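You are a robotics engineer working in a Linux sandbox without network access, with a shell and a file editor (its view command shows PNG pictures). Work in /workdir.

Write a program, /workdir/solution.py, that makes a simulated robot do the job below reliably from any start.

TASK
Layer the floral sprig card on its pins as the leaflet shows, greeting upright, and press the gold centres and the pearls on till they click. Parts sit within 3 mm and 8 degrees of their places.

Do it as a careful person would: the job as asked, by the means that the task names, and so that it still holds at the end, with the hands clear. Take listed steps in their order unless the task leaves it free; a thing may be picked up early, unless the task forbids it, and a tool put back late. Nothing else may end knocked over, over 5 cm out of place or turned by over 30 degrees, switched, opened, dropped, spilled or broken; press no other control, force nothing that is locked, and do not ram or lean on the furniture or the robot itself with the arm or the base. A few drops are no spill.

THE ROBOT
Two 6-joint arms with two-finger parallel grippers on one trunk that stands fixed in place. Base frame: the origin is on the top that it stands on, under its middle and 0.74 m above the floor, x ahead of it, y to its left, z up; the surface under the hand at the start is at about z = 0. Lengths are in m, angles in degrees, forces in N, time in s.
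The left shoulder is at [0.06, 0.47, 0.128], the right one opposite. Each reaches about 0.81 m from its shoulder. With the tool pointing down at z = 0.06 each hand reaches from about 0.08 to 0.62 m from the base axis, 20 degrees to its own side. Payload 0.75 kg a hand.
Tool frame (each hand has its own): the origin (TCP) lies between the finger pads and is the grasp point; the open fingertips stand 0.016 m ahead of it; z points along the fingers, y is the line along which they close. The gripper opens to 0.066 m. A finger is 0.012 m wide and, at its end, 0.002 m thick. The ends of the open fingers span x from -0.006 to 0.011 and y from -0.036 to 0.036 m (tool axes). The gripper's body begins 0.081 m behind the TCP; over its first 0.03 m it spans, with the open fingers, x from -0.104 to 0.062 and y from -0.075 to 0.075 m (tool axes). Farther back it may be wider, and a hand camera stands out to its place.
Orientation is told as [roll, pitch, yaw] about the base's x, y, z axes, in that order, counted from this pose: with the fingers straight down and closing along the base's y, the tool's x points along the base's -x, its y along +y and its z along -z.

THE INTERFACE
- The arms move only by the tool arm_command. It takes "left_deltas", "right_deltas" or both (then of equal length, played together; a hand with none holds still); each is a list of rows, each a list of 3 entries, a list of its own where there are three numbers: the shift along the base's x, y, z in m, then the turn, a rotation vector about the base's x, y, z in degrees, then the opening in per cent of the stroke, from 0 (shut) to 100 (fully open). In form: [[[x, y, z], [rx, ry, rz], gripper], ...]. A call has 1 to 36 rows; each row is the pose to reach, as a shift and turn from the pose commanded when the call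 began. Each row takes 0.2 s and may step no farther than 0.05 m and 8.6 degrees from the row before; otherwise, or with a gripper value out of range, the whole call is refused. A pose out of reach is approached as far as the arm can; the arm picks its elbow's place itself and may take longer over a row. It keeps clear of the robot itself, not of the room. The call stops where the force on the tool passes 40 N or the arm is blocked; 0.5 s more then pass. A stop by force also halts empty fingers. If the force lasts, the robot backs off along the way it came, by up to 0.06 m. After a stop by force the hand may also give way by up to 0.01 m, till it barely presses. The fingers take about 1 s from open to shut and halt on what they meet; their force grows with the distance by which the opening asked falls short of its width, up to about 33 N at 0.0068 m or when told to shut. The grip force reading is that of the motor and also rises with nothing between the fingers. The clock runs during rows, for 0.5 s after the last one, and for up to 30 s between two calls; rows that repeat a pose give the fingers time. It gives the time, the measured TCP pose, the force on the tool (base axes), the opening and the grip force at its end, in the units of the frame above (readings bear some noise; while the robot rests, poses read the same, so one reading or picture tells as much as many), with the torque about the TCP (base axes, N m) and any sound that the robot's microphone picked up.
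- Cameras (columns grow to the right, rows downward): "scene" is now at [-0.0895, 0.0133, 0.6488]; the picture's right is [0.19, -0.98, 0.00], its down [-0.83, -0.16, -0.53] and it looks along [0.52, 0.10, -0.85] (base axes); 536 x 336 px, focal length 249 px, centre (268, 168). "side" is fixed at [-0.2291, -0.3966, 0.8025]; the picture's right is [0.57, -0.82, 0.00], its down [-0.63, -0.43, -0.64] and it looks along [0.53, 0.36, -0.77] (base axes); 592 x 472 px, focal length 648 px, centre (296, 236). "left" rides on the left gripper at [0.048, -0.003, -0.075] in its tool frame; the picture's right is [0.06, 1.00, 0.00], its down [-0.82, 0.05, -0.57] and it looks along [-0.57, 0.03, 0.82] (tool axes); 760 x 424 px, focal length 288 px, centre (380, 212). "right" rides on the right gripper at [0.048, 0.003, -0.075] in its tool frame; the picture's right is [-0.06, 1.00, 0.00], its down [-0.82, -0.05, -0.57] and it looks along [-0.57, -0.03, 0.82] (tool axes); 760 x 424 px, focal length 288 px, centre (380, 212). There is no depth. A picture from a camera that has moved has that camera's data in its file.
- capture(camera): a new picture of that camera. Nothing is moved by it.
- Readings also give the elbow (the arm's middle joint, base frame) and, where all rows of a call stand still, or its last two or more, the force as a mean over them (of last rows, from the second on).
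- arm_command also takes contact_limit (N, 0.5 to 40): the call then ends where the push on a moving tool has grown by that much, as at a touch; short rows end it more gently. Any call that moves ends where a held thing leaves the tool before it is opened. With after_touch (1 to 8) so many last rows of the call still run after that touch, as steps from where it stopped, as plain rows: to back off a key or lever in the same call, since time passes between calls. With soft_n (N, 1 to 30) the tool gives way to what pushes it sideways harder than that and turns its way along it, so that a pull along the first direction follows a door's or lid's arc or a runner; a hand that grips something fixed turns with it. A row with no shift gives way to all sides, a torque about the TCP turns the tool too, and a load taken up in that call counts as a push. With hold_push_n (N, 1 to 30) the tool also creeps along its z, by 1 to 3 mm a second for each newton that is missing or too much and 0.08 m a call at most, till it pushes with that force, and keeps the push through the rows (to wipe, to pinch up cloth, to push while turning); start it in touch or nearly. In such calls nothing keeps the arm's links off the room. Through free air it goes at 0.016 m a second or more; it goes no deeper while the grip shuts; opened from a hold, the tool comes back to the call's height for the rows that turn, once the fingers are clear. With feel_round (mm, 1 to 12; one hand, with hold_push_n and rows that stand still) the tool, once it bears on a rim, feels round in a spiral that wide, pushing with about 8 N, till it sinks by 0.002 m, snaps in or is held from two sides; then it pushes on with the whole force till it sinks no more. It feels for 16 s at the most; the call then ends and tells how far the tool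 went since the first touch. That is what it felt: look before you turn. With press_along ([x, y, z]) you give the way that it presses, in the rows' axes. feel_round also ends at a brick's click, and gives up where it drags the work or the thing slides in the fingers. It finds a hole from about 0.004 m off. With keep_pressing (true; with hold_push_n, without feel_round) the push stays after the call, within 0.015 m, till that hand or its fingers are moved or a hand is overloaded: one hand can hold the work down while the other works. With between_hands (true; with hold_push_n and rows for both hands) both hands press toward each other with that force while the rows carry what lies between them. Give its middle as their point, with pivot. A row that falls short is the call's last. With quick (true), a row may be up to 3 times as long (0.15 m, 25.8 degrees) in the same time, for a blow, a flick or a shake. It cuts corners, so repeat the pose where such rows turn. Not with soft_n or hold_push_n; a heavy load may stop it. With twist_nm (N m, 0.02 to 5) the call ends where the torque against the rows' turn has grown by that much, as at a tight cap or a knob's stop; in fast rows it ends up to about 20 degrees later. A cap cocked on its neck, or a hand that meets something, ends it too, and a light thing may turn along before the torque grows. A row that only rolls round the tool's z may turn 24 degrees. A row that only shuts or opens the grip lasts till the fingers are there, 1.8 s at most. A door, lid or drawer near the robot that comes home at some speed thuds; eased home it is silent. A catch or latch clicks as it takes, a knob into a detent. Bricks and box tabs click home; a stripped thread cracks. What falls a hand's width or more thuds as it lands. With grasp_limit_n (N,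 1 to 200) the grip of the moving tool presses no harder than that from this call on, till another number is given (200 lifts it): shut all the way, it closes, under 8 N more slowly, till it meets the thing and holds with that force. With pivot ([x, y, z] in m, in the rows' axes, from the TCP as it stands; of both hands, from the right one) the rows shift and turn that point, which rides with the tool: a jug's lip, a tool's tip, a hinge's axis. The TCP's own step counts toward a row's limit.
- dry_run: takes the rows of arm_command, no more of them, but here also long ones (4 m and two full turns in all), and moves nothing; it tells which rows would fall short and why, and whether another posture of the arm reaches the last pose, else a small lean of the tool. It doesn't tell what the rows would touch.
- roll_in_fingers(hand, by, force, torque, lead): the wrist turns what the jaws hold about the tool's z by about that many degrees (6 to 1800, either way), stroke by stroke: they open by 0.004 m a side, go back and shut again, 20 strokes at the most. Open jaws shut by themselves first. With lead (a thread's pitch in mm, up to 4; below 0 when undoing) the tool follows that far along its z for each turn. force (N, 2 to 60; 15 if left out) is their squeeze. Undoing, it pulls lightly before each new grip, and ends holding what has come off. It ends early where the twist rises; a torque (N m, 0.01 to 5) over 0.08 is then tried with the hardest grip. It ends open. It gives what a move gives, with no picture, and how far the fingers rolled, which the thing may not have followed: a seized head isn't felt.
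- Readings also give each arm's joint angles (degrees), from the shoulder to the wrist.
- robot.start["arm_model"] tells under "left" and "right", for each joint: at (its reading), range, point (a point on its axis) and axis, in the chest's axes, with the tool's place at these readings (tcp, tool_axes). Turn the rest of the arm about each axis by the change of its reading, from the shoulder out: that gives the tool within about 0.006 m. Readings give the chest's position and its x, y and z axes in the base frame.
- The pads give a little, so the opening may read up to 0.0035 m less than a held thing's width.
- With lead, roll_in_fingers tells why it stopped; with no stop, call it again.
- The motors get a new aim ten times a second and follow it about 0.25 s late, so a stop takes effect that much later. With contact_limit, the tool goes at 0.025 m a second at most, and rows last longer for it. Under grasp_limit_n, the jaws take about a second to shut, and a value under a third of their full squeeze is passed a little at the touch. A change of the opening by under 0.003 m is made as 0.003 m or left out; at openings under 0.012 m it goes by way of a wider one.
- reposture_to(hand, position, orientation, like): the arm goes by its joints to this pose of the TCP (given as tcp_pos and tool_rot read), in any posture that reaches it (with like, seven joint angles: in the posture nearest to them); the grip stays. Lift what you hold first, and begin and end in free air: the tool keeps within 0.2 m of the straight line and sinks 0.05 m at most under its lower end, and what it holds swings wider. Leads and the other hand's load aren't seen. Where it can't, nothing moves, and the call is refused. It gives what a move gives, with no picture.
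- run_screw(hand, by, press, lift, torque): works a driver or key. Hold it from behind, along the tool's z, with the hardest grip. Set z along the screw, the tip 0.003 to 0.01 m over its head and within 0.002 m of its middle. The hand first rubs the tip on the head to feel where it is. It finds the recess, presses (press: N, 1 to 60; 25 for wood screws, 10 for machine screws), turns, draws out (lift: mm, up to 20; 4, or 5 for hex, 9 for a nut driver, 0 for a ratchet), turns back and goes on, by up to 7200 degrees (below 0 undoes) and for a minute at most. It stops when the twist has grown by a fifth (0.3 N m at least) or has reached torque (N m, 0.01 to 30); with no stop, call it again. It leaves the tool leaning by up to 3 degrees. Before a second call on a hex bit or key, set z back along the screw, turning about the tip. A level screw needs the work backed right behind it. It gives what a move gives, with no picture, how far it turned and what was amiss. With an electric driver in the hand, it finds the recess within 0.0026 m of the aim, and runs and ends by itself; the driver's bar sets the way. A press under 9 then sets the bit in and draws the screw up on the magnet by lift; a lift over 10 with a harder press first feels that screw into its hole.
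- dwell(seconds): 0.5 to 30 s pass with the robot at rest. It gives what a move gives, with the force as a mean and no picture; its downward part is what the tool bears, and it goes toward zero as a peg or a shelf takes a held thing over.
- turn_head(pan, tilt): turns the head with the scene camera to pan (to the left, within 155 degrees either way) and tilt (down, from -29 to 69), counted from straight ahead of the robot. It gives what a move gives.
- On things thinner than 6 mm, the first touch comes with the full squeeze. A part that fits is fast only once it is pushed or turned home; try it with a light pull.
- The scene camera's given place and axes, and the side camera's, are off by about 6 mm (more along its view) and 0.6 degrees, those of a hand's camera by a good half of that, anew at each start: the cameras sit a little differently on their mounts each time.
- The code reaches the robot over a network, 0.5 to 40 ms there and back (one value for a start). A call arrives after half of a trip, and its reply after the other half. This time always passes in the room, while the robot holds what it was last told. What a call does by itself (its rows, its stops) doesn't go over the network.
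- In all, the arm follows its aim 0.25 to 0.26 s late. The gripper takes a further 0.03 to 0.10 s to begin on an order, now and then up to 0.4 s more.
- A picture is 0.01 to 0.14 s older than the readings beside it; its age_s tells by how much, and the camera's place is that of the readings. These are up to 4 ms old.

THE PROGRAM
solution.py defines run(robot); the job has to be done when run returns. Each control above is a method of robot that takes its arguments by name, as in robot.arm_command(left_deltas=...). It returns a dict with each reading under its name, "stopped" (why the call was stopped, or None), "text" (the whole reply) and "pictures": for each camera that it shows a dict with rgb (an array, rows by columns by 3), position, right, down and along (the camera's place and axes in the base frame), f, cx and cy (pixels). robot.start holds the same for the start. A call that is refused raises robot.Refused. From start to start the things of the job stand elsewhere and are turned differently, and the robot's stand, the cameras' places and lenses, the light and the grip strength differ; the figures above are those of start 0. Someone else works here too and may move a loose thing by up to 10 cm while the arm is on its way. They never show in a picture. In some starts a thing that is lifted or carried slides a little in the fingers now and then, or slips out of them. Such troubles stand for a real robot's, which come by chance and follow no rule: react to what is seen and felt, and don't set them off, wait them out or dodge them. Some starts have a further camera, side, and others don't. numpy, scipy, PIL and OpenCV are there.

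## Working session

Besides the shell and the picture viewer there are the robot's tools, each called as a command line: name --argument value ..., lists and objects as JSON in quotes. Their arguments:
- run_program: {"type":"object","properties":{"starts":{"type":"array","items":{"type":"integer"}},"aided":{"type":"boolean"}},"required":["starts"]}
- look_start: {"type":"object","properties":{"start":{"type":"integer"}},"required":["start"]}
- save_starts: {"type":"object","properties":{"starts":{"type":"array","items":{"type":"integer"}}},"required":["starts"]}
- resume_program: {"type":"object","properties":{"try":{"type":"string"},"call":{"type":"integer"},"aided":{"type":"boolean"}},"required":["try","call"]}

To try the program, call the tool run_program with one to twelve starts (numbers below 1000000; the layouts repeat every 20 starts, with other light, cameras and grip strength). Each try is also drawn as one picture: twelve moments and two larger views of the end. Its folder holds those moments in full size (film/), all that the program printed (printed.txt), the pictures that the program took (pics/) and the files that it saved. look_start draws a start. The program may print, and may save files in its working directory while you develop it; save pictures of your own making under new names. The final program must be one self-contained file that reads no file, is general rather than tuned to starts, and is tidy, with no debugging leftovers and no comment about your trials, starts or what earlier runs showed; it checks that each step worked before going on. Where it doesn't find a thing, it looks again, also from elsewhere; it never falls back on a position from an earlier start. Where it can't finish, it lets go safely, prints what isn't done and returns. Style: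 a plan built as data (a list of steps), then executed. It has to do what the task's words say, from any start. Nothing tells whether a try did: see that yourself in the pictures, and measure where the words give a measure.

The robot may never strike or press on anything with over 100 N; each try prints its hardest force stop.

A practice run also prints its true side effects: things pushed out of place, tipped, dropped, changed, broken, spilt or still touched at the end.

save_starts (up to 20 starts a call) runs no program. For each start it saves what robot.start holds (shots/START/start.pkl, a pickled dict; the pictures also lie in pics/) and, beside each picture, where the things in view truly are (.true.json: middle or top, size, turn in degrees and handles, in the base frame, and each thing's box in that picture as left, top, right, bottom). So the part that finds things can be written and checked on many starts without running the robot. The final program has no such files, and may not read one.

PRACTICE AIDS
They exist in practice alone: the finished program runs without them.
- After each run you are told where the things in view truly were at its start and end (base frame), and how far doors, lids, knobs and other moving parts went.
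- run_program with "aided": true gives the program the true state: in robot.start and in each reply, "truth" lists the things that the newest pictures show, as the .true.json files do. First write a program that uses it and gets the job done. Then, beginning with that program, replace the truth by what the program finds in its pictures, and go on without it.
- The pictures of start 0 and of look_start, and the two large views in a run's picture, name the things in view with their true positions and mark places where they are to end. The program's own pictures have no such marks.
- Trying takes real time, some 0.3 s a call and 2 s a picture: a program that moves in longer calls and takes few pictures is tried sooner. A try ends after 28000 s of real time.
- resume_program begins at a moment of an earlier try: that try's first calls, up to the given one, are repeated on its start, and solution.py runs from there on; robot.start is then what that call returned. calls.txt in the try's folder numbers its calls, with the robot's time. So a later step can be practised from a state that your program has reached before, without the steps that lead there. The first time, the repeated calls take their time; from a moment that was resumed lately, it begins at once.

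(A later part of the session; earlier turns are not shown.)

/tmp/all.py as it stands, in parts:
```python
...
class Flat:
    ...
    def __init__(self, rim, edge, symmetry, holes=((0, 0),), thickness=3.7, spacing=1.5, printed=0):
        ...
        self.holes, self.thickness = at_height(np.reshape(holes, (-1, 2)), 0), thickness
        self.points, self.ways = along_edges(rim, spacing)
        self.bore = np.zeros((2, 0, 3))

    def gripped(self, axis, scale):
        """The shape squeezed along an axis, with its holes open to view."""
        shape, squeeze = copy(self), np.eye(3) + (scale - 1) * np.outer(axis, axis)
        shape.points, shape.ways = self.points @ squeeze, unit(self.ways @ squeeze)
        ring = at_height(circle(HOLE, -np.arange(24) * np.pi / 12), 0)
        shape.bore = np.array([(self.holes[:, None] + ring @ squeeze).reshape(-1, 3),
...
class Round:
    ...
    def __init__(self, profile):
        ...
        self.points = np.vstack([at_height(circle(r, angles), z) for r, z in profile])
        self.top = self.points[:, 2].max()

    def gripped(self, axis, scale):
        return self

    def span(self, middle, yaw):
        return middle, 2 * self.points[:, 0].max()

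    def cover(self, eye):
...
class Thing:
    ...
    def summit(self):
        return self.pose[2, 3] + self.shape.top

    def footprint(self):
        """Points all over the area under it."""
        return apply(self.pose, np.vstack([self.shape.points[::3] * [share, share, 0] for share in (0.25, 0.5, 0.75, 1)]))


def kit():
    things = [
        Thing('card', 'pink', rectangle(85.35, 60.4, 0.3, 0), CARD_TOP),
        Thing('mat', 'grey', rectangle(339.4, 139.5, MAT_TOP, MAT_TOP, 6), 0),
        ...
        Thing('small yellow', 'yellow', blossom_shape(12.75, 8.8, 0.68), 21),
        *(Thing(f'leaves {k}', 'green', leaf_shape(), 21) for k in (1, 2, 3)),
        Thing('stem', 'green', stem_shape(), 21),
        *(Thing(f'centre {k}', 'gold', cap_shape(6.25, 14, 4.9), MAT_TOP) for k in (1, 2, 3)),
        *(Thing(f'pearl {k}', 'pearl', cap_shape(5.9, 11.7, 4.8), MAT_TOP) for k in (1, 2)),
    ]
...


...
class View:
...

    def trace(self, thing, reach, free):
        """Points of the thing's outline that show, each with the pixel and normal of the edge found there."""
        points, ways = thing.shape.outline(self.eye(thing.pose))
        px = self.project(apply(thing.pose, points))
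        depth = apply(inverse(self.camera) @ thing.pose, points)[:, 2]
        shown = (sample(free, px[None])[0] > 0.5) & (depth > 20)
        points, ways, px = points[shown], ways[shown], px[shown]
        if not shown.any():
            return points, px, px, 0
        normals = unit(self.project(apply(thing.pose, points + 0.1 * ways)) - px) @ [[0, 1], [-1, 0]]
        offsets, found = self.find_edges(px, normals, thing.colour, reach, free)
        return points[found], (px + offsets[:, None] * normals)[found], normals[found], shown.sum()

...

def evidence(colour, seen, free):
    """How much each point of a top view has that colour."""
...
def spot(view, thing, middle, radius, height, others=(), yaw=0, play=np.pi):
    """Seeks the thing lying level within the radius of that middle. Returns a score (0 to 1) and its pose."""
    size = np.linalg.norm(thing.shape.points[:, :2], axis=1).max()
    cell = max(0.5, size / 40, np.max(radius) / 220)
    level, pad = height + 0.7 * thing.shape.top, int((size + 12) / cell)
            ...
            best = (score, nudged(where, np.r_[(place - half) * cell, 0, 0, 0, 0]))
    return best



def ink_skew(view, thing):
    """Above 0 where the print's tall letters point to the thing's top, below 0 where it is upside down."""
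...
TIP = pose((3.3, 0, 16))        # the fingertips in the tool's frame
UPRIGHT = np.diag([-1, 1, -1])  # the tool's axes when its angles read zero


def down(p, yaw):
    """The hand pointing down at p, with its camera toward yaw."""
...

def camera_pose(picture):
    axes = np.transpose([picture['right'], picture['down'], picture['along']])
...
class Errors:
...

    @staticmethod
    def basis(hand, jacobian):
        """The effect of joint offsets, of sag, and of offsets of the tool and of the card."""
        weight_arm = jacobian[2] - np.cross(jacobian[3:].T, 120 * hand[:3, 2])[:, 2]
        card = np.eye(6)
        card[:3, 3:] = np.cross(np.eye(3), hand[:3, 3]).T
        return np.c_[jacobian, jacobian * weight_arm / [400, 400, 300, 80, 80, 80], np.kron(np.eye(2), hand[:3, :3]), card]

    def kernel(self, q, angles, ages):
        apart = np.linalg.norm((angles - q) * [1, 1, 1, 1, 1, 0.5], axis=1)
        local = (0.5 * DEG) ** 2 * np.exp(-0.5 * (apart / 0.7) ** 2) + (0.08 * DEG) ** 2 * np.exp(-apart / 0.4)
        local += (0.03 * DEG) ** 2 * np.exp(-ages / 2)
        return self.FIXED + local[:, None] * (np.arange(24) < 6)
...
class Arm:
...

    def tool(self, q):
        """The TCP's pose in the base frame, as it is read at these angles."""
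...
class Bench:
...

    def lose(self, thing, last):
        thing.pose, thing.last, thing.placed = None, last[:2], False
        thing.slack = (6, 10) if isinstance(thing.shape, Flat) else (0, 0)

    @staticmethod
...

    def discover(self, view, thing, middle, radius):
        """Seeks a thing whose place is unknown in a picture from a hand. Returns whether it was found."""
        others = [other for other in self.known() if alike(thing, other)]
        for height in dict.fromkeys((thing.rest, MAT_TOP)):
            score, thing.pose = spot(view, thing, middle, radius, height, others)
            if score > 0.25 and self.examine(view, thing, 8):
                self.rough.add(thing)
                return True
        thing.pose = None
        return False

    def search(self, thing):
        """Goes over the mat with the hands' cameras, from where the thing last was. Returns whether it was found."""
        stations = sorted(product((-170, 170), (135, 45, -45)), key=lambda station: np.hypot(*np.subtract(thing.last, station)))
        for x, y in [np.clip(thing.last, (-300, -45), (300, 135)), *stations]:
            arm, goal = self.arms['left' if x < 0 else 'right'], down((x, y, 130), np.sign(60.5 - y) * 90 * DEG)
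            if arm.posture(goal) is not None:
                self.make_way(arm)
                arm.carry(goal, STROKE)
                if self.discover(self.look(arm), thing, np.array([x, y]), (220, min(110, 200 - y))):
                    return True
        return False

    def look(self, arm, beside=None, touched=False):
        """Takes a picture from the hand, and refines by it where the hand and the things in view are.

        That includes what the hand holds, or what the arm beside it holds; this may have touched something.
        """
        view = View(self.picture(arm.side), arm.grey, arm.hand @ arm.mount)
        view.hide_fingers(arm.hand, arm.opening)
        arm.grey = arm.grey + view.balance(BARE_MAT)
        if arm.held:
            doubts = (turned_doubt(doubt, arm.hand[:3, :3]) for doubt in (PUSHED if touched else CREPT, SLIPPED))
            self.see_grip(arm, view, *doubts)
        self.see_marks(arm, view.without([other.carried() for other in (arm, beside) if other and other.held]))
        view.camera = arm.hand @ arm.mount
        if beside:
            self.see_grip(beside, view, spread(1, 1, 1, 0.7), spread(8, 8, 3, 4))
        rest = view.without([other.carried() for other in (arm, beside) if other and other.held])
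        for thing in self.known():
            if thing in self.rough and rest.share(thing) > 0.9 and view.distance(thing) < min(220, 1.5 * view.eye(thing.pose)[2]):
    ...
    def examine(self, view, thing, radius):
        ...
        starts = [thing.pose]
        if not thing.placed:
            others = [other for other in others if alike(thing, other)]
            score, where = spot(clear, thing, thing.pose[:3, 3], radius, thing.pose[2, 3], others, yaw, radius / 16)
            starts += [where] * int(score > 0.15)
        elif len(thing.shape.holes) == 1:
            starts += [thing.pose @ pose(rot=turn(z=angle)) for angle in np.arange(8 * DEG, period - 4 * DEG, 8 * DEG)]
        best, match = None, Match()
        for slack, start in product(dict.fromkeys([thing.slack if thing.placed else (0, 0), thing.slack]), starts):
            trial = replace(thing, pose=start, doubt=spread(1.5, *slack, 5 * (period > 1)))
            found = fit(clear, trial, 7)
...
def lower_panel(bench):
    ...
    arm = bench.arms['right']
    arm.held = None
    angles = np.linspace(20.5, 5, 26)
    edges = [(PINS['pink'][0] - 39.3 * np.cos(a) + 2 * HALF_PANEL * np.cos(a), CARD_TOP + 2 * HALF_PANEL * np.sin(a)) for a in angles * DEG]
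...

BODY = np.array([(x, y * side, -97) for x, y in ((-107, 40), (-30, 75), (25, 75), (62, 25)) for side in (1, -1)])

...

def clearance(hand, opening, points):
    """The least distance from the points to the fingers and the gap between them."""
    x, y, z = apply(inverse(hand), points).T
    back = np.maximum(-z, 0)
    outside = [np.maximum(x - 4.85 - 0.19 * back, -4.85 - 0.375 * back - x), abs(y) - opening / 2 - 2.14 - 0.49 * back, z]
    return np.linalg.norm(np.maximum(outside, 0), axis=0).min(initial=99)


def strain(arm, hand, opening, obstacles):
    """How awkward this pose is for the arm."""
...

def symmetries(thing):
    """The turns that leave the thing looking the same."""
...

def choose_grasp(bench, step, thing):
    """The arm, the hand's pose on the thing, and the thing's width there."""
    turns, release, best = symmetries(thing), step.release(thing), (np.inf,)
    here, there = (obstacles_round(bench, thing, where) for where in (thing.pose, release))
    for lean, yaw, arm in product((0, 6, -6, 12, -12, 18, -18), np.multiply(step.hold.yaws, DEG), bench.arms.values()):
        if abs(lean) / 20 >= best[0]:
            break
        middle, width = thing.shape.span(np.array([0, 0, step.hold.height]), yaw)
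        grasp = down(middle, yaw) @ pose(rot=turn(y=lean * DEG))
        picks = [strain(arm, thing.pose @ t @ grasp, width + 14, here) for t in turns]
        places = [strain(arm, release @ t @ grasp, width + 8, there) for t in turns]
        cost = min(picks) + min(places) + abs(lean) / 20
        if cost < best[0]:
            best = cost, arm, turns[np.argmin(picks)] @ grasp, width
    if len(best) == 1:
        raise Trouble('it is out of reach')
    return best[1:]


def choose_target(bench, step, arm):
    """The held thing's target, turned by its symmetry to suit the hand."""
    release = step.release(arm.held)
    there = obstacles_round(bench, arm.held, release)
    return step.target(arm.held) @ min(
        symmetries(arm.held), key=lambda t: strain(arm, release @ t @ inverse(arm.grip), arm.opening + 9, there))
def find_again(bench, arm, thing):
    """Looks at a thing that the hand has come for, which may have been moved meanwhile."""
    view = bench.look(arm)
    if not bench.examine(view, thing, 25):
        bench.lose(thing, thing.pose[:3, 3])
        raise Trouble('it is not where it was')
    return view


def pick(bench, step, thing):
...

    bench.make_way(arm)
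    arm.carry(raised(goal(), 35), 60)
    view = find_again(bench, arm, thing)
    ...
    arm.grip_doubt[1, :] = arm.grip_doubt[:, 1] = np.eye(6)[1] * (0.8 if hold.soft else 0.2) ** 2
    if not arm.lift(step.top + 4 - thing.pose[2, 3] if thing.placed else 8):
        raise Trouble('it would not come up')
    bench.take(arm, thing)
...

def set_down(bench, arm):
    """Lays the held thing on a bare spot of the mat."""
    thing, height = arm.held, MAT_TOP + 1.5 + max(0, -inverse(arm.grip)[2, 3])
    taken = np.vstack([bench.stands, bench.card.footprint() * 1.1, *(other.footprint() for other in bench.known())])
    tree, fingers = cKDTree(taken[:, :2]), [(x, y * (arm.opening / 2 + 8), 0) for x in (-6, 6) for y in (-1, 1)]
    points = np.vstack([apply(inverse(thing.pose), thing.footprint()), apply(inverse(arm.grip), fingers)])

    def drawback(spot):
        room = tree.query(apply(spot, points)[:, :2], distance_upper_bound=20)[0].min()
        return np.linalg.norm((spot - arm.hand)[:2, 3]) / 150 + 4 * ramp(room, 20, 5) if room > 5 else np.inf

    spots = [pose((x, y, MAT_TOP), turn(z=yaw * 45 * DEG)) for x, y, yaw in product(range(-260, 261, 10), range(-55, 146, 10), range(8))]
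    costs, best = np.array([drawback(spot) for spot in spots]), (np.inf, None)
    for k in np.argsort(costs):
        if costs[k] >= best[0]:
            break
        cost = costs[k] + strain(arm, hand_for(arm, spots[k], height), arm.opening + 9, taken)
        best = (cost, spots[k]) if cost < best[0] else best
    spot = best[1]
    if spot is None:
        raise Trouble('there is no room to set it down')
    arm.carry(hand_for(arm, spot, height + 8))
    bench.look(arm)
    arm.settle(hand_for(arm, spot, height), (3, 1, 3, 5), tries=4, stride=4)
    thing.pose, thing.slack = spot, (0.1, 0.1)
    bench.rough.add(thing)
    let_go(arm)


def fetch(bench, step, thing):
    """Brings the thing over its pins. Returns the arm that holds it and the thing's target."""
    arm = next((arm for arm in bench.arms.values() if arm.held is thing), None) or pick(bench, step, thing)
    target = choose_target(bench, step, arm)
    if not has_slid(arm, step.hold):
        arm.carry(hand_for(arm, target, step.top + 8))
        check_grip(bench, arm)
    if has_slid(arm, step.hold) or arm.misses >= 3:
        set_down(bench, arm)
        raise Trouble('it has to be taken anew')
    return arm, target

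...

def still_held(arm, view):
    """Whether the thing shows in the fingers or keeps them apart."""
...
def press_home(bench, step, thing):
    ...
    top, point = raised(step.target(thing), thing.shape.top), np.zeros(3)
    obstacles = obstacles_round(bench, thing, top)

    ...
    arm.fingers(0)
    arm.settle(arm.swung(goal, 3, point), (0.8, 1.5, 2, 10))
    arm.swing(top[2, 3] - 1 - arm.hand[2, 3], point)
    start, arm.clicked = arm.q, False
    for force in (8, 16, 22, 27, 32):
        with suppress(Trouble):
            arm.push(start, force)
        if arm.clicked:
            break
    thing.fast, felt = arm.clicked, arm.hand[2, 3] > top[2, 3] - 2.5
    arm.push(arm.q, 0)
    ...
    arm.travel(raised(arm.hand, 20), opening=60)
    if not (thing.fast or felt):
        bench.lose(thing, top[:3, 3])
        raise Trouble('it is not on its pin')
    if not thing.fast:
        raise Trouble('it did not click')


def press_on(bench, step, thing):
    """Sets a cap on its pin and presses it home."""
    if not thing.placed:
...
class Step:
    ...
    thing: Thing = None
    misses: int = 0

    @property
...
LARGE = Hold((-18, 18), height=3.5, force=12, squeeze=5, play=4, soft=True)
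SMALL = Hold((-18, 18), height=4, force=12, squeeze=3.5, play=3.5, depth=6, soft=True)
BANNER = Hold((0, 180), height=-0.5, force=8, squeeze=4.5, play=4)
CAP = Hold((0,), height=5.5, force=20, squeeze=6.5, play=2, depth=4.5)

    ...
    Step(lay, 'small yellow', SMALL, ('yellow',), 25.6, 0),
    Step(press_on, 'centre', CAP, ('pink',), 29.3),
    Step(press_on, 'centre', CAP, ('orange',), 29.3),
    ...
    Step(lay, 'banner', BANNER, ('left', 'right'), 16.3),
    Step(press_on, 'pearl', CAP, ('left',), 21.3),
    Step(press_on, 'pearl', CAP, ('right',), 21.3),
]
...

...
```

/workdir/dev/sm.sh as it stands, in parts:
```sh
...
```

View /workdir/v/s.png

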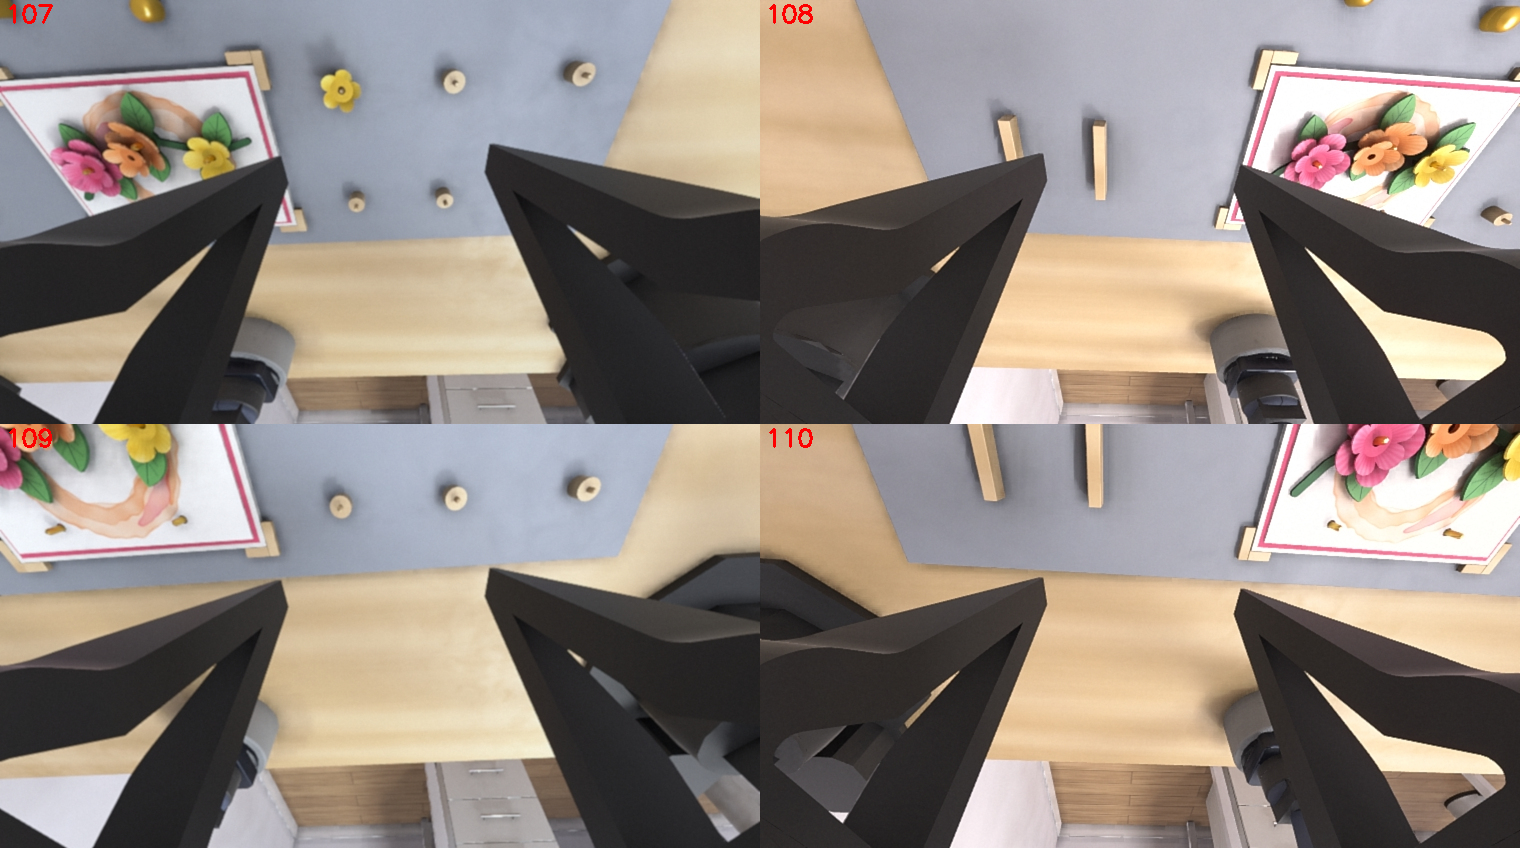

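```bash
cd /workdir; cp -r src /tmp/src_v5; cat > /tmp/e2.py <<'EOF'
exec(open('/tmp/ed.py').read())
# ---- shapes: twins share a shape; sizes and ways to lie
sub('src/b_shapes.py', '''        self.points, self.ways = along_edges(rim, spacing)
        self.bore = np.zeros((2, 0, 3))
''', '''        self.points, self.ways = along_edges(rim, spacing)
        self.radius = np.linalg.norm(self.points[:, :2], axis=1).max()
        self.bore = np.zeros((2, 0, 3))

    def rests(self):
        """The ways in which it may lie on a level top, as poses."""
        return [pose(rot=turn(z=yaw)) for yaw in np.arange(0, self.period, 2 / self.radius)]
''')
sub('src/b_shapes.py', '''        self.top = self.points[:, 2].max()

    def gripped(self, axis, scale):
        return self

    def span(self, middle, yaw):
        return middle, 2 * self.points[:, 0].max()
''', '''        self.radius, _, self.top = self.points.max(axis=0)

    def rests(self):
        on_side = pose((-self.top / 2, 0, self.radius), turn(y=np.pi / 2))
        return [np.eye(4), *(pose(rot=turn(z=yaw * 20 * DEG)) @ on_side for yaw in range(18))]

    def gripped(self, axis, scale):
        return self

    def span(self, middle, yaw):
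        return middle, 2 * self.radius
''')
sub('src/b_shapes.py', '''def kit():
    things = [''', '''def kit():
    leaves, centre, pearl = leaf_shape(), cap_shape(6.25, 14, 4.9), cap_shape(5.9, 11.7, 4.8)
    things = [''')
sub('src/b_shapes.py', "'green', leaf_shape(), 21)", "'green', leaves, 21)")
sub('src/b_shapes.py', "'gold', cap_shape(6.25, 14, 4.9), MAT_TOP)", "'gold', centre, MAT_TOP)")
sub('src/b_shapes.py', "'pearl', cap_shape(5.9, 11.7, 4.8), MAT_TOP)", "'pearl', pearl, MAT_TOP)")
sub('src/b_shapes.py', '''        return self.pose[2, 3] + self.shape.top

''', '''        return self.pose[2, 3] + self.shape.top

    @property
    def toppled(self):
        return self.pose[2, 2] < 0.5

''')
# ---- vision
sub('src/c_vision.py', '''    size = np.linalg.norm(thing.shape.points[:, :2], axis=1).max()
    cell''', '''    size = thing.shape.radius
    cell''')
sub('src/c_vision.py', '''    def trace(self, thing, reach, free):
        """Points of the thing's outline that show, each with the pixel and normal of the edge found there."""
        points, ways = thing.shape.outline(self.eye(thing.pose))
        px = self.project(apply(thing.pose, points))
        depth = apply(inverse(self.camera) @ thing.pose, points)[:, 2]
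        shown = (sample(free, px[None])[0] > 0.5) & (depth > 20)
        points, ways, px = points[shown], ways[shown], px[shown]
        if not shown.any():
            return points, px, px, 0
        normals = unit(self.project(apply(thing.pose, points + 0.1 * ways)) - px) @ [[0, 1], [-1, 0]]
        offsets''', '''    def outline(self, shape, where):
        """Points of a shape's outline, with their pixels and the outward normals there."""
        points, ways = shape.outline(self.eye(where))
        px = self.project(apply(where, points))
        return points, px, unit(self.project(apply(where, points + 0.1 * ways)) - px) @ [[0, 1], [-1, 0]]

    def rim_shares(self, thing, where, shifts):
        """For each shift of that pose, how much of the thing's outline would lie on rims of its colour."""
        points, _, normals = self.outline(thing.shape, where)
        some = np.linspace(0, len(points), 35, endpoint=False).astype(int)
        px = self.project((shifts[:, None] + apply(where, points[some])).reshape(-1, 3)).reshape(len(shifts), -1, 2)
        sides = (sample(self.colours, px + side * normals[some]) for side in (-2.5, 2.5))
        return np.mean(rim_match(thing.colour, *sides) * sample(self.free, px), axis=1)

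    def trace(self, thing, reach, free):
        """Points of the thing's outline that show, each with the pixel and normal of the edge found there."""
        points, px, normals = self.outline(thing.shape, thing.pose)
        depth = apply(inverse(self.camera) @ thing.pose, points)[:, 2]
        shown = (sample(free, px[None])[0] > 0.5) & (depth > 20)
        points, px, normals = points[shown], px[shown], normals[shown]
        if not shown.any():
            return points, px, px, 0
        offsets''')
sub('src/c_vision.py', '''def evidence(colour, seen, free):''', '''def fit_all(views, thing):
    """Fits one thing to several pictures. Returns the least share of its outline that one of them shows."""
    doubt = thing.doubt
    for reach in (7, 5, 3, 3):
        thing.doubt = doubt
        matches = [align(view, [thing], spread(0, 0, 0, 0), np.zeros(3), [reach])[2][thing] for view in views]
    return min(match.hits / len(view.outline(thing.shape, thing.pose)[0]) for view, match in zip(views, matches))


def likely_poses(views, thing, middle, twins):
    """The poses near the middle, up to 21 mm above it, in which the thing's outline best lies on rims of its colour."""
    across = np.arange(-36, 37, 1.5)
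    shifts, found = np.array(list(product(across, across, np.arange(0, 22, 3.5)))), []
    for twin in twins:
        shifts = shifts[np.linalg.norm((middle + shifts - twin.pose[:3, 3])[:, :2], axis=1) > 9]
    for rest in thing.shape.rests():
        where = pose(middle) @ rest
        shares = sum(view.rim_shares(thing, where, shifts) for view in views)
        found.append((shares.max(), pose(shifts[shares.argmax()]) @ where))
    return [where for _, where in sorted(found, key=lambda pair: -pair[0])[:8]]


def evidence(colour, seen, free):''')
sub('src/c_vision.py', '''    return best



def ink''', '''    return best


def ink''')
# ---- arms: strain moves here
sub('src/d_arm.py', '''UPRIGHT = np.diag([-1, 1, -1])  # the tool's axes when its angles read zero
''', '''UPRIGHT = np.diag([-1, 1, -1])  # the tool's axes when its angles read zero
LEANS = (-42 * DEG, 30 * DEG)   # how far a hand may lean about the line along which it closes
BODY = np.array([(x, y * side, -97) for x, y in ((-107, 40), (-30, 75), (25, 75), (62, 25)) for side in (1, -1)])
''')
sub('src/d_arm.py', '''def camera_pose(picture):''', '''def clearance(hand, opening, points):
    """The least distance from the points to the fingers and the gap between them."""
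    x, y, z = apply(inverse(hand), points).T
    back = np.maximum(-z, 0)
    outside = [np.maximum(x - 4.85 - 0.19 * back, -4.85 - 0.375 * back - x), abs(y) - opening / 2 - 2.14 - 0.49 * back, z]
    return np.linalg.norm(np.maximum(outside, 0), axis=0).min(initial=99)


def camera_pose(picture):''')
sub('src/d_arm.py', '''    def tool(self, q):''', '''    def strain(self, hand, opening=0, obstacles=np.zeros((0, 3))):
        """How awkward this pose is."""
        body = apply(hand, BODY)
        q = self.posture(raised(hand, 70 - hand[2, 3])) if body[:, 2].min() > 30 else None
        if q is None:
            return np.inf
        to_leaflet = np.min(215 + 0.45 * body[:, 2] - body[:, 1])
        return (25 * ramp(q[2], 58 * DEG, 22 * DEG) ** 2 + 0.2 * abs(q[5]) + 10 * ramp(to_leaflet, 12, -10)
                + 10 * ramp(clearance(hand, opening, obstacles), 7, 0) ** 2 + 40 * hand[2, 1] ** 2)

    def tool(self, q):''')
between('src/g_parts.py', "BODY = np.array", "AIMS =", "")
between('src/g_parts.py', "def clearance(hand", "def symmetries", "")
s=open('src/g_parts.py').read().replace('strain(arm, ','arm.strain('); open('src/g_parts.py','w').write(s)
# ---- bench
sub('src/e_bench.py', '''    def lose(self, thing, last):
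        thing.pose, thing.last, thing.placed = None, last[:2], False
        thing.slack = (6, 10) if isinstance(thing.shape, Flat) else (0, 0)
''', '''    @staticmethod
    def lose(thing, last):
        thing.pose, thing.last, thing.placed = None, last[:2], False

    def handiest(self, point, obstacles=np.zeros((0, 3))):
        """The arm that is best brought to that point, pointing down, and its hand's pose there."""
        def effort(way):
            arm, goal = way
            return arm.strain(goal, 0, obstacles) + np.linalg.norm(difference(goal, arm.hand) / [400, 400, 400, 4, 4, 4])

        return min(product(self.arms.values(), (down(point, yaw * 15 * DEG) for yaw in range(24))), key=effort)
''')
between('src/e_bench.py', "    def discover(self", "    def look(self", '''    def discover(self, view, thing, middle, radius):
        """Seeks a thing whose place is unknown, lying as it was laid out, in a picture from a hand."""
        score, thing.pose = spot(view, thing, middle, radius, thing.rest, [t for t in self.known() if alike(thing, t)])
        if score > 0.25 and self.examine(view, thing, 8):
            self.rough.add(thing)
        else:
            thing.pose = None

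    def search(self, thing):
        """Seeks a lost thing where it last was, then all over the mat. Returns whether it was found."""
        if self.locate(thing, thing.last):
            return True
        others = [other for other in self.known() if alike(thing, other)]
        stations = sorted(product((-170, 170), (135, 45, -45)), key=lambda station: np.hypot(*np.subtract(thing.last, station)))
        for x, y in [np.clip(thing.last, (-300, -45), (300, 135)), *stations]:
            arm, goal = self.arms['left' if x < 0 else 'right'], down((x, y, 130), np.sign(60.5 - y) * 90 * DEG)
            if arm.posture(goal) is None:
                continue
            self.make_way(arm)
            arm.carry(goal, STROKE)
            view = self.look(arm)
            for _ in range(3):
                score, where = spot(view, thing, np.array([x, y]), (220, min(110, 200 - y)), MAT_TOP, others)
                if score < 0.25:
                    break
                if self.locate(thing, where[:2, 3]):
                    return True
                others.append(replace(thing, pose=where))
        return False

    def locate(self, thing, place):
        """Seeks a thing near that place, lying any way, in two pictures. Returns whether it was found."""
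        arm, hand = self.handiest((*place, 90))
        goals, views = [hand @ pose((shift, 0, 0)) for shift in (35, -30)], []
        if any(arm.posture(goal) is None for goal in goals):
            return False
        self.make_way(arm)
        for goal in goals:
            arm.carry(goal, STROKE)
            views.append(self.look(arm))
        middle, others = np.array([*place, self.floor(np.array(place))]), [t for t in self.known() if alike(thing, t)]
        if thing.shape.radius < 40:
            starts = likely_poses(views, thing, middle, [other for other in others if other.shape is thing.shape])
        else:
            starts = [spot(view, thing, middle, 60, middle[2] + rise, others)[1] for view in views for rise in (0, 12)]
        trials = []
        for start in (start for start in starts if start is not None):
            gap = apply(start, thing.shape.points * [1, 1, 1] * isinstance(thing.shape, Round))[:, 2].min() - self.floor(start[:3, 3])
            trials.append(replace(thing, pose=raised(start, -gap), doubt=spread(2, 0, 0, 8), slack=(0.1, 0.1)))
            trials.append(replace(thing, pose=start, doubt=spread(2, 3, 8, 8), slack=(1, 3)))
        shares = [fit_all(views, trial) - 0.05 * trial.slack[0] for trial in trials]
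        if max(shares, default=0) < 0.5:
            return False
        best = trials[np.argmax(shares)]
        thing.pose, thing.doubt, thing.slack = best.pose, best.doubt + spread(0.5, *best.slack, 2), best.slack
        self.rough.discard(thing)
        return True

''')
sub('src/e_bench.py', "        if not thing.placed:\n            others =", "        if not thing.placed and not any(thing.slack):\n            others =")
sub('src/e_bench.py', "        elif len(thing.shape.holes) == 1:\n", "        elif thing.placed and len(thing.shape.holes) == 1:\n")
sub('src/e_bench.py', "5 * (period > 1)))", "5 * (period > 1 or thing.toppled)))")
# ---- parts
between('src/g_parts.py', "def choose_grasp", "def choose_target", '''def choose_grasp(bench, step, thing):
    """The arm, the hand's pose on the thing, and the thing's width there.

    A toppled cap is taken at a slant, from which the hand can turn it far enough to stand.
    """
    turns, release, best = symmetries(thing), step.release(thing), (np.inf,)
    here, there = (obstacles_round(bench, thing, where) for where in (thing.pose, release))
    leans = (-60, 48) if thing.toppled else (0, 6, -6, 12, -12, 18, -18)
    for lean, yaw, arm in product(leans, np.multiply(step.hold.yaws, DEG), bench.arms.values()):
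        if abs(lean) / 20 >= best[0] and not thing.toppled:
            break
        middle, width = thing.shape.span(np.array([0, 0, step.hold.height]), yaw)
        grasp = down(middle, yaw) @ pose(rot=turn(y=lean * DEG)) @ pose((0, 0, 2.5 * thing.toppled))
        picks = [arm.strain(thing.pose @ t @ grasp, width + 14, here) for t in turns]
        places = [0] if thing.toppled else [arm.strain(release @ t @ grasp, width + 8, there) for t in turns]
        cost = min(picks) + min(places) + abs(lean) / 20
        if cost < best[0]:
            best = cost, arm, turns[np.argmin(picks)] @ grasp, width
    if len(best) == 1:
        raise Trouble('it is out of reach')
    return best[1:]


''')
sub('src/g_parts.py', '''    view = bench.look(arm)
    if not bench.examine(view, thing, 25):
        bench.lose(thing, thing.pose[:3, 3])
        raise Trouble('it is not where it was')
    return view
''', '''    view, before = bench.look(arm), thing.pose
    if not bench.examine(view, thing, 25):
        bench.lose(thing, thing.pose[:3, 3])
        raise Trouble('it is not where it was')
    if np.linalg.norm(difference(thing.pose, before)[3:]) > 20 * DEG:
        raise Trouble('it has been turned')
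    return view
''')
sub('src/g_parts.py', '''    if not arm.lift(step.top + 4 - thing.pose[2, 3] if thing.placed else 8):
''', '''    if not arm.lift(max(8, step.top + 4 - thing.pose[2, 3]) if bench.floor(thing.pose[:3, 3]) > MAT_TOP else 8):
''')
between('src/g_parts.py', "def set_down(bench", "def still_held", '''def set_down(bench, arm):
    """Lays the held thing on a bare spot of the mat, as level as the hand can hold it."""
    thing = arm.held
    lean = np.arctan2(arm.grip[0, 2], -arm.grip[2, 2])
    grasp = inverse(arm.grip) @ pose(rot=turn(y=np.clip(lean, *LEANS) - lean))
    height = 1.5 + max(0, 4.85 * abs(grasp[2, 0]) - grasp[2, 3])
    taken = np.vstack([bench.stands, bench.card.footprint() * 1.1, *(other.footprint() for other in bench.known())])
    tree, fingers = cKDTree(taken[:, :2]), [(x, y * (arm.opening / 2 + 8), 0) for x in (-6, 6) for y in (-1, 1)]
    points = np.vstack([apply(inverse(thing.pose), thing.footprint()), apply(grasp, fingers)])

    def drawback(spot):
        room = tree.query(apply(spot, points)[:, :2], distance_upper_bound=20)[0].min()
        return np.linalg.norm((spot - arm.hand)[:2, 3]) / 150 + 4 * ramp(room, 20, 5) if room > 5 else np.inf

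    spots = [pose((x, y, MAT_TOP), turn(z=yaw * 45 * DEG)) for x, y, yaw in product(range(-260, 261, 10), range(-55, 146, 10), range(8))]
    costs, best = np.array([drawback(spot) for spot in spots]), (np.inf, None)
    for k in np.argsort(costs):
        if costs[k] >= best[0]:
            break
        cost = costs[k] + arm.strain(raised(spots[k], height) @ grasp, arm.opening + 9, taken)
        best = (cost, spots[k]) if cost < best[0] else best
    spot = best[1]
    if spot is None:
        raise Trouble('there is no room to set it down')
    arm.carry(raised(spot, height + 8) @ grasp)
    bench.look(arm)
    arm.settle(raised(spot, height) @ grasp, (3, 1, 3, 5), tries=4, stride=4)
    bench.lose(thing, spot[:3, 3])
    let_go(arm)


def fetch(bench, step, thing):
    """Brings the thing over its pins. Returns the arm that holds it and the thing's target."""
    arm = next((arm for arm in bench.arms.values() if arm.held is thing), None) or pick(bench, step, thing)
    if well_held(arm, step.hold):
        target = choose_target(bench, step, arm)
        arm.carry(hand_for(arm, target, step.top + 8))
        check_grip(bench, arm)
        if well_held(arm, step.hold):
            return arm, target
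    set_down(bench, arm)
    raise Trouble('it has to be taken anew')


def well_held(arm, hold):
    """Whether the grip will do: the thing has not slid far, is nearly level, and has not missed its pins often."""
    slide = difference(inverse(arm.grip), inverse(arm.first_grip))
    return abs(slide[2]) < hold.play and np.hypot(*slide[:2]) < 2 * hold.play and arm.grip[2, 2] < -0.87 and arm.misses < 3


''')
between('src/g_parts.py', "    obstacles = obstacles_round(bench, thing, top)", "    bench.make_way(arm)\n    arm.carry(raised(goal, 12)", '''    arm, goal = bench.handiest(top[:3, 3], obstacles_round(bench, thing, top))
''')
sub('src/g_parts.py', '''    arm.settle(arm.swung(goal, 3, point), (0.8, 1.5, 2, 10))
    arm.swing(top[2, 3] - 1 - arm.hand[2, 3], point)
    start, arm.clicked = arm.q, False
    for force in (8, 16, 22, 27, 32):
        with suppress(Trouble):
            arm.push(start, force)
        if arm.clicked:
            break
''', '''    arm.clicked = False
    arm.settle(arm.swung(goal, 3, point), (0.8, 1.5, 2, 10))
    arm.swing(top[2, 3] - 1 - arm.hand[2, 3], point)
    start = arm.q
    for force in (8, 16, 22, 27, 32):
        if not arm.clicked:
            with suppress(Trouble):
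                arm.push(start, force)
''')
sub('src/g_parts.py', '''    if not (thing.fast or felt):
        bench.lose(thing, top[:3, 3])
        raise Trouble('it is not on its pin')
    if not thing.fast:
        raise Trouble('it did not click')
''', '''    if not thing.fast:
        step.presses += 1
        if not felt or step.presses % 3 == 0:
            bench.lose(thing, top[:3, 3])
        raise Trouble('it did not click')
''')
sub('src/h_plan.py', "    misses: int = 0\n", "    misses: int = 0     # how often the part has missed its pins\n    presses: int = 0    # how often it was pressed without a click\n")
sub('src/h_plan.py', "CAP = Hold((0,), height=5.5, force=20, squeeze=6.5, play=2, depth=4.5)", "CENTRE = Hold((0,), height=5, force=20, squeeze=6.5, play=2, depth=4.5)\nPEARL = replace(CENTRE, height=3)")
sub('src/h_plan.py', "SMALL = Hold((-18, 18), height=4,", "SMALL = Hold((-18, 18), height=3.3,")
s=open('src/h_plan.py').read().replace("'centre', CAP","'centre', CENTRE").replace("'pearl', CAP","'pearl', PEARL"); open('src/h_plan.py','w').write(s)
sub('src/h_plan.py', '''        if thing is not bench.panel and where[2] > 45:
            set_down(bench, arm)
        arm.held = None
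''', '''        arm.held = None
''')
sub('src/h_plan.py', "    thing, where = arm.held, arm.hand[:3, 3]\n", "    thing = arm.held\n")
sub('src/h_plan.py', "        bench.lose(thing, where)\n", "        bench.lose(thing, (arm.hand @ arm.grip)[:3, 3])\n")
sub('src/h_plan.py', "TRIES = 12", "TRIES = 15")
EOF
python3 /tmp/e2.py; dev/build.sh all.py; python3 dev/lint.py
```

```text
undefined self in top
unused globals {'tilt'}
unused attrs set()
unknown attrs set()
lines 1849 long []
```

```bash
cd /workdir; cat > /tmp/e3.py <<'EOF'
exec(open('/tmp/ed.py').read())
sub('src/e_bench.py', '''            gap = apply(start, thing.shape.points * [1, 1, 1] * isinstance(thing.shape, Round))[:, 2].min() - self.floor(start[:3, 3])
''', '''            gap = start[2, 3] - self.floor(start[:3, 3]) - thing.shape.radius * (start[2, 2] < 0.5)
''')
sub('dev/harness.py', "VERBOSE = True\n", '''VERBOSE = True
import builtins, re
LOG = open('log.txt', 'w', buffering=1)
def print(*a):
    builtins.print(*a, file=LOG); line = ' '.join(map(str, a))
    if re.match(r'[a-zG][a-z A-Z()]*: |Traceback|calls|DROP', line) and not line.endswith(': done'): builtins.print(line[:1500 if 'Traceback' in line else 70])
''')
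sub('dev/harness.py', "real_run = run\n", '''_locate = Bench.locate
def locate(b, t, place):
    t0 = time.process_time(); ok = _locate(b, t, place)
    print('   locate', t.name, np.round(place), ok, *((t.pose[:3, 3].round(1), 'up', t.pose[:3, 2].round(2), 'yaw', round(heading(t.pose) / DEG), t.slack) if ok else ()), 'truth', tr(b, STATE['step'].part), 'cpu', round(time.process_time() - t0)); b.robot.looks[-1]['locate'] = (t.name, place)
    return ok
Bench.locate = locate
real_run = run
''')
sub('dev/sm.sh', '$d/printed.txt', '$(ls $d/log.txt 2>/dev/null || echo $d/printed.txt)')
sub('dev/sm.sh', 'Traceback|Error|', 'Traceback|Error|DROP|  locate|')
EOF
python3 /tmp/e3.py; cat > dev/drop.py <<'EOF'
# staged drops, for practising the recovery
import random
DROP = dict(armed=None, rng=None, done=set())
CHANCE = lambda k: 0 if k == 0 else 0.5
_take = Bench.take
def take(b, arm, thing):
    _take(b, arm, thing); k = STATE['k']
    if k not in DROP['done']:
        DROP['done'].add(k)
        if DROP['rng'].random() < CHANCE(k): DROP['armed'] = [DROP['rng'].choice([0, 1, 1, 2, 3, 4]), DROP['rng'].random()]
Bench.take = take
_send2 = Arm.send
def send(a, orders, openings=None, **k):
    d = DROP['armed']
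    if d and a.held:
        if d[0] == 0:
            DROP['armed'] = None; asked = a.asked; orders = list(orders); n = int(d[1] * (len(orders) - 1))
            orders = (orders + orders[-1:] * 3)[:n + 3]
            _send2(a, orders, [asked] * n + [a.opening + 7] * 3, **k); print('DROP', a.held.name, a.hand[:3, 3].round())
            _send2(a, [a.eased()] * 3, asked); a.adrift = True
            raise Trouble('staged')
        d[0] -= 1
    return _send2(a, orders, openings, **k)
Arm.send = send
def main(r):
    DROP['rng'] = random.Random(str(r.start['left_tcp_pos']) + str(r.start['pictures']['scene']['position'])); real_run(r)
EOF
dev/build.sh drop.py; cat > /tmp/a.py <<'EOF'
exec(open('/workdir/dev/show.py').read().split("if __name__")[0])
looks,moves=load('028_start30')
views=[]; 
for k in (106,107):
    v,T=mkview(looks[k]); views.append(v)
t=T['small orange']; t0=time.time()
starts=likely_poses(views,t,np.array([2,21,16.3]),[]); print(time.time()-t0)
for s in starts:
    tr=replace(t,pose=s,doubt=spread(2,3,8,8)); sh=fit_all(views,tr); print(s[:3,3],round(heading(s)/DEG),'->',round(sh,2),tr.pose[:3,3],tr.pose[:3,2],round(heading(tr.pose)/DEG))
print(time.time()-t0)
EOF
python3 /tmp/a.py
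```

```text
1.4179723262786865
[-7.  12.  26.8] 24 -> 0.82 [-6.88 13.52 27.08] [-0.09 -0.14  0.99] 19
[-7.  12.  26.8] 16 -> 0.82 [-6.88 13.5  27.07] [-0.09 -0.14  0.99] 19
[-5.5 12.  23.3] 0 -> 0.82 [-6.87 13.51 27.09] [-0.09 -0.14  0.99] 19
[-5.5 12.  23.3] 72 -> 0.82 [-6.87 13.51 27.09] [-0.09 -0.14  0.99] 91
[ 2.  13.5 23.3] 32 -> 0.37 [ 0.77 14.51 26.19] [0.19 0.01 0.98] 32
[-7.  12.  23.3] 8 -> 0.82 [-6.88 13.51 27.08] [-0.09 -0.14  0.99] 19
[ 2.  15.  26.8] 40 -> 0.43 [ 0.33 14.54 27.03] [0.31 0.03 0.95] 32
[-4.  12.  23.3] 64 -> 0.31 [-4.65 10.85 24.61] [0.02 0.11 0.99] 68
1.5181162357330322
```

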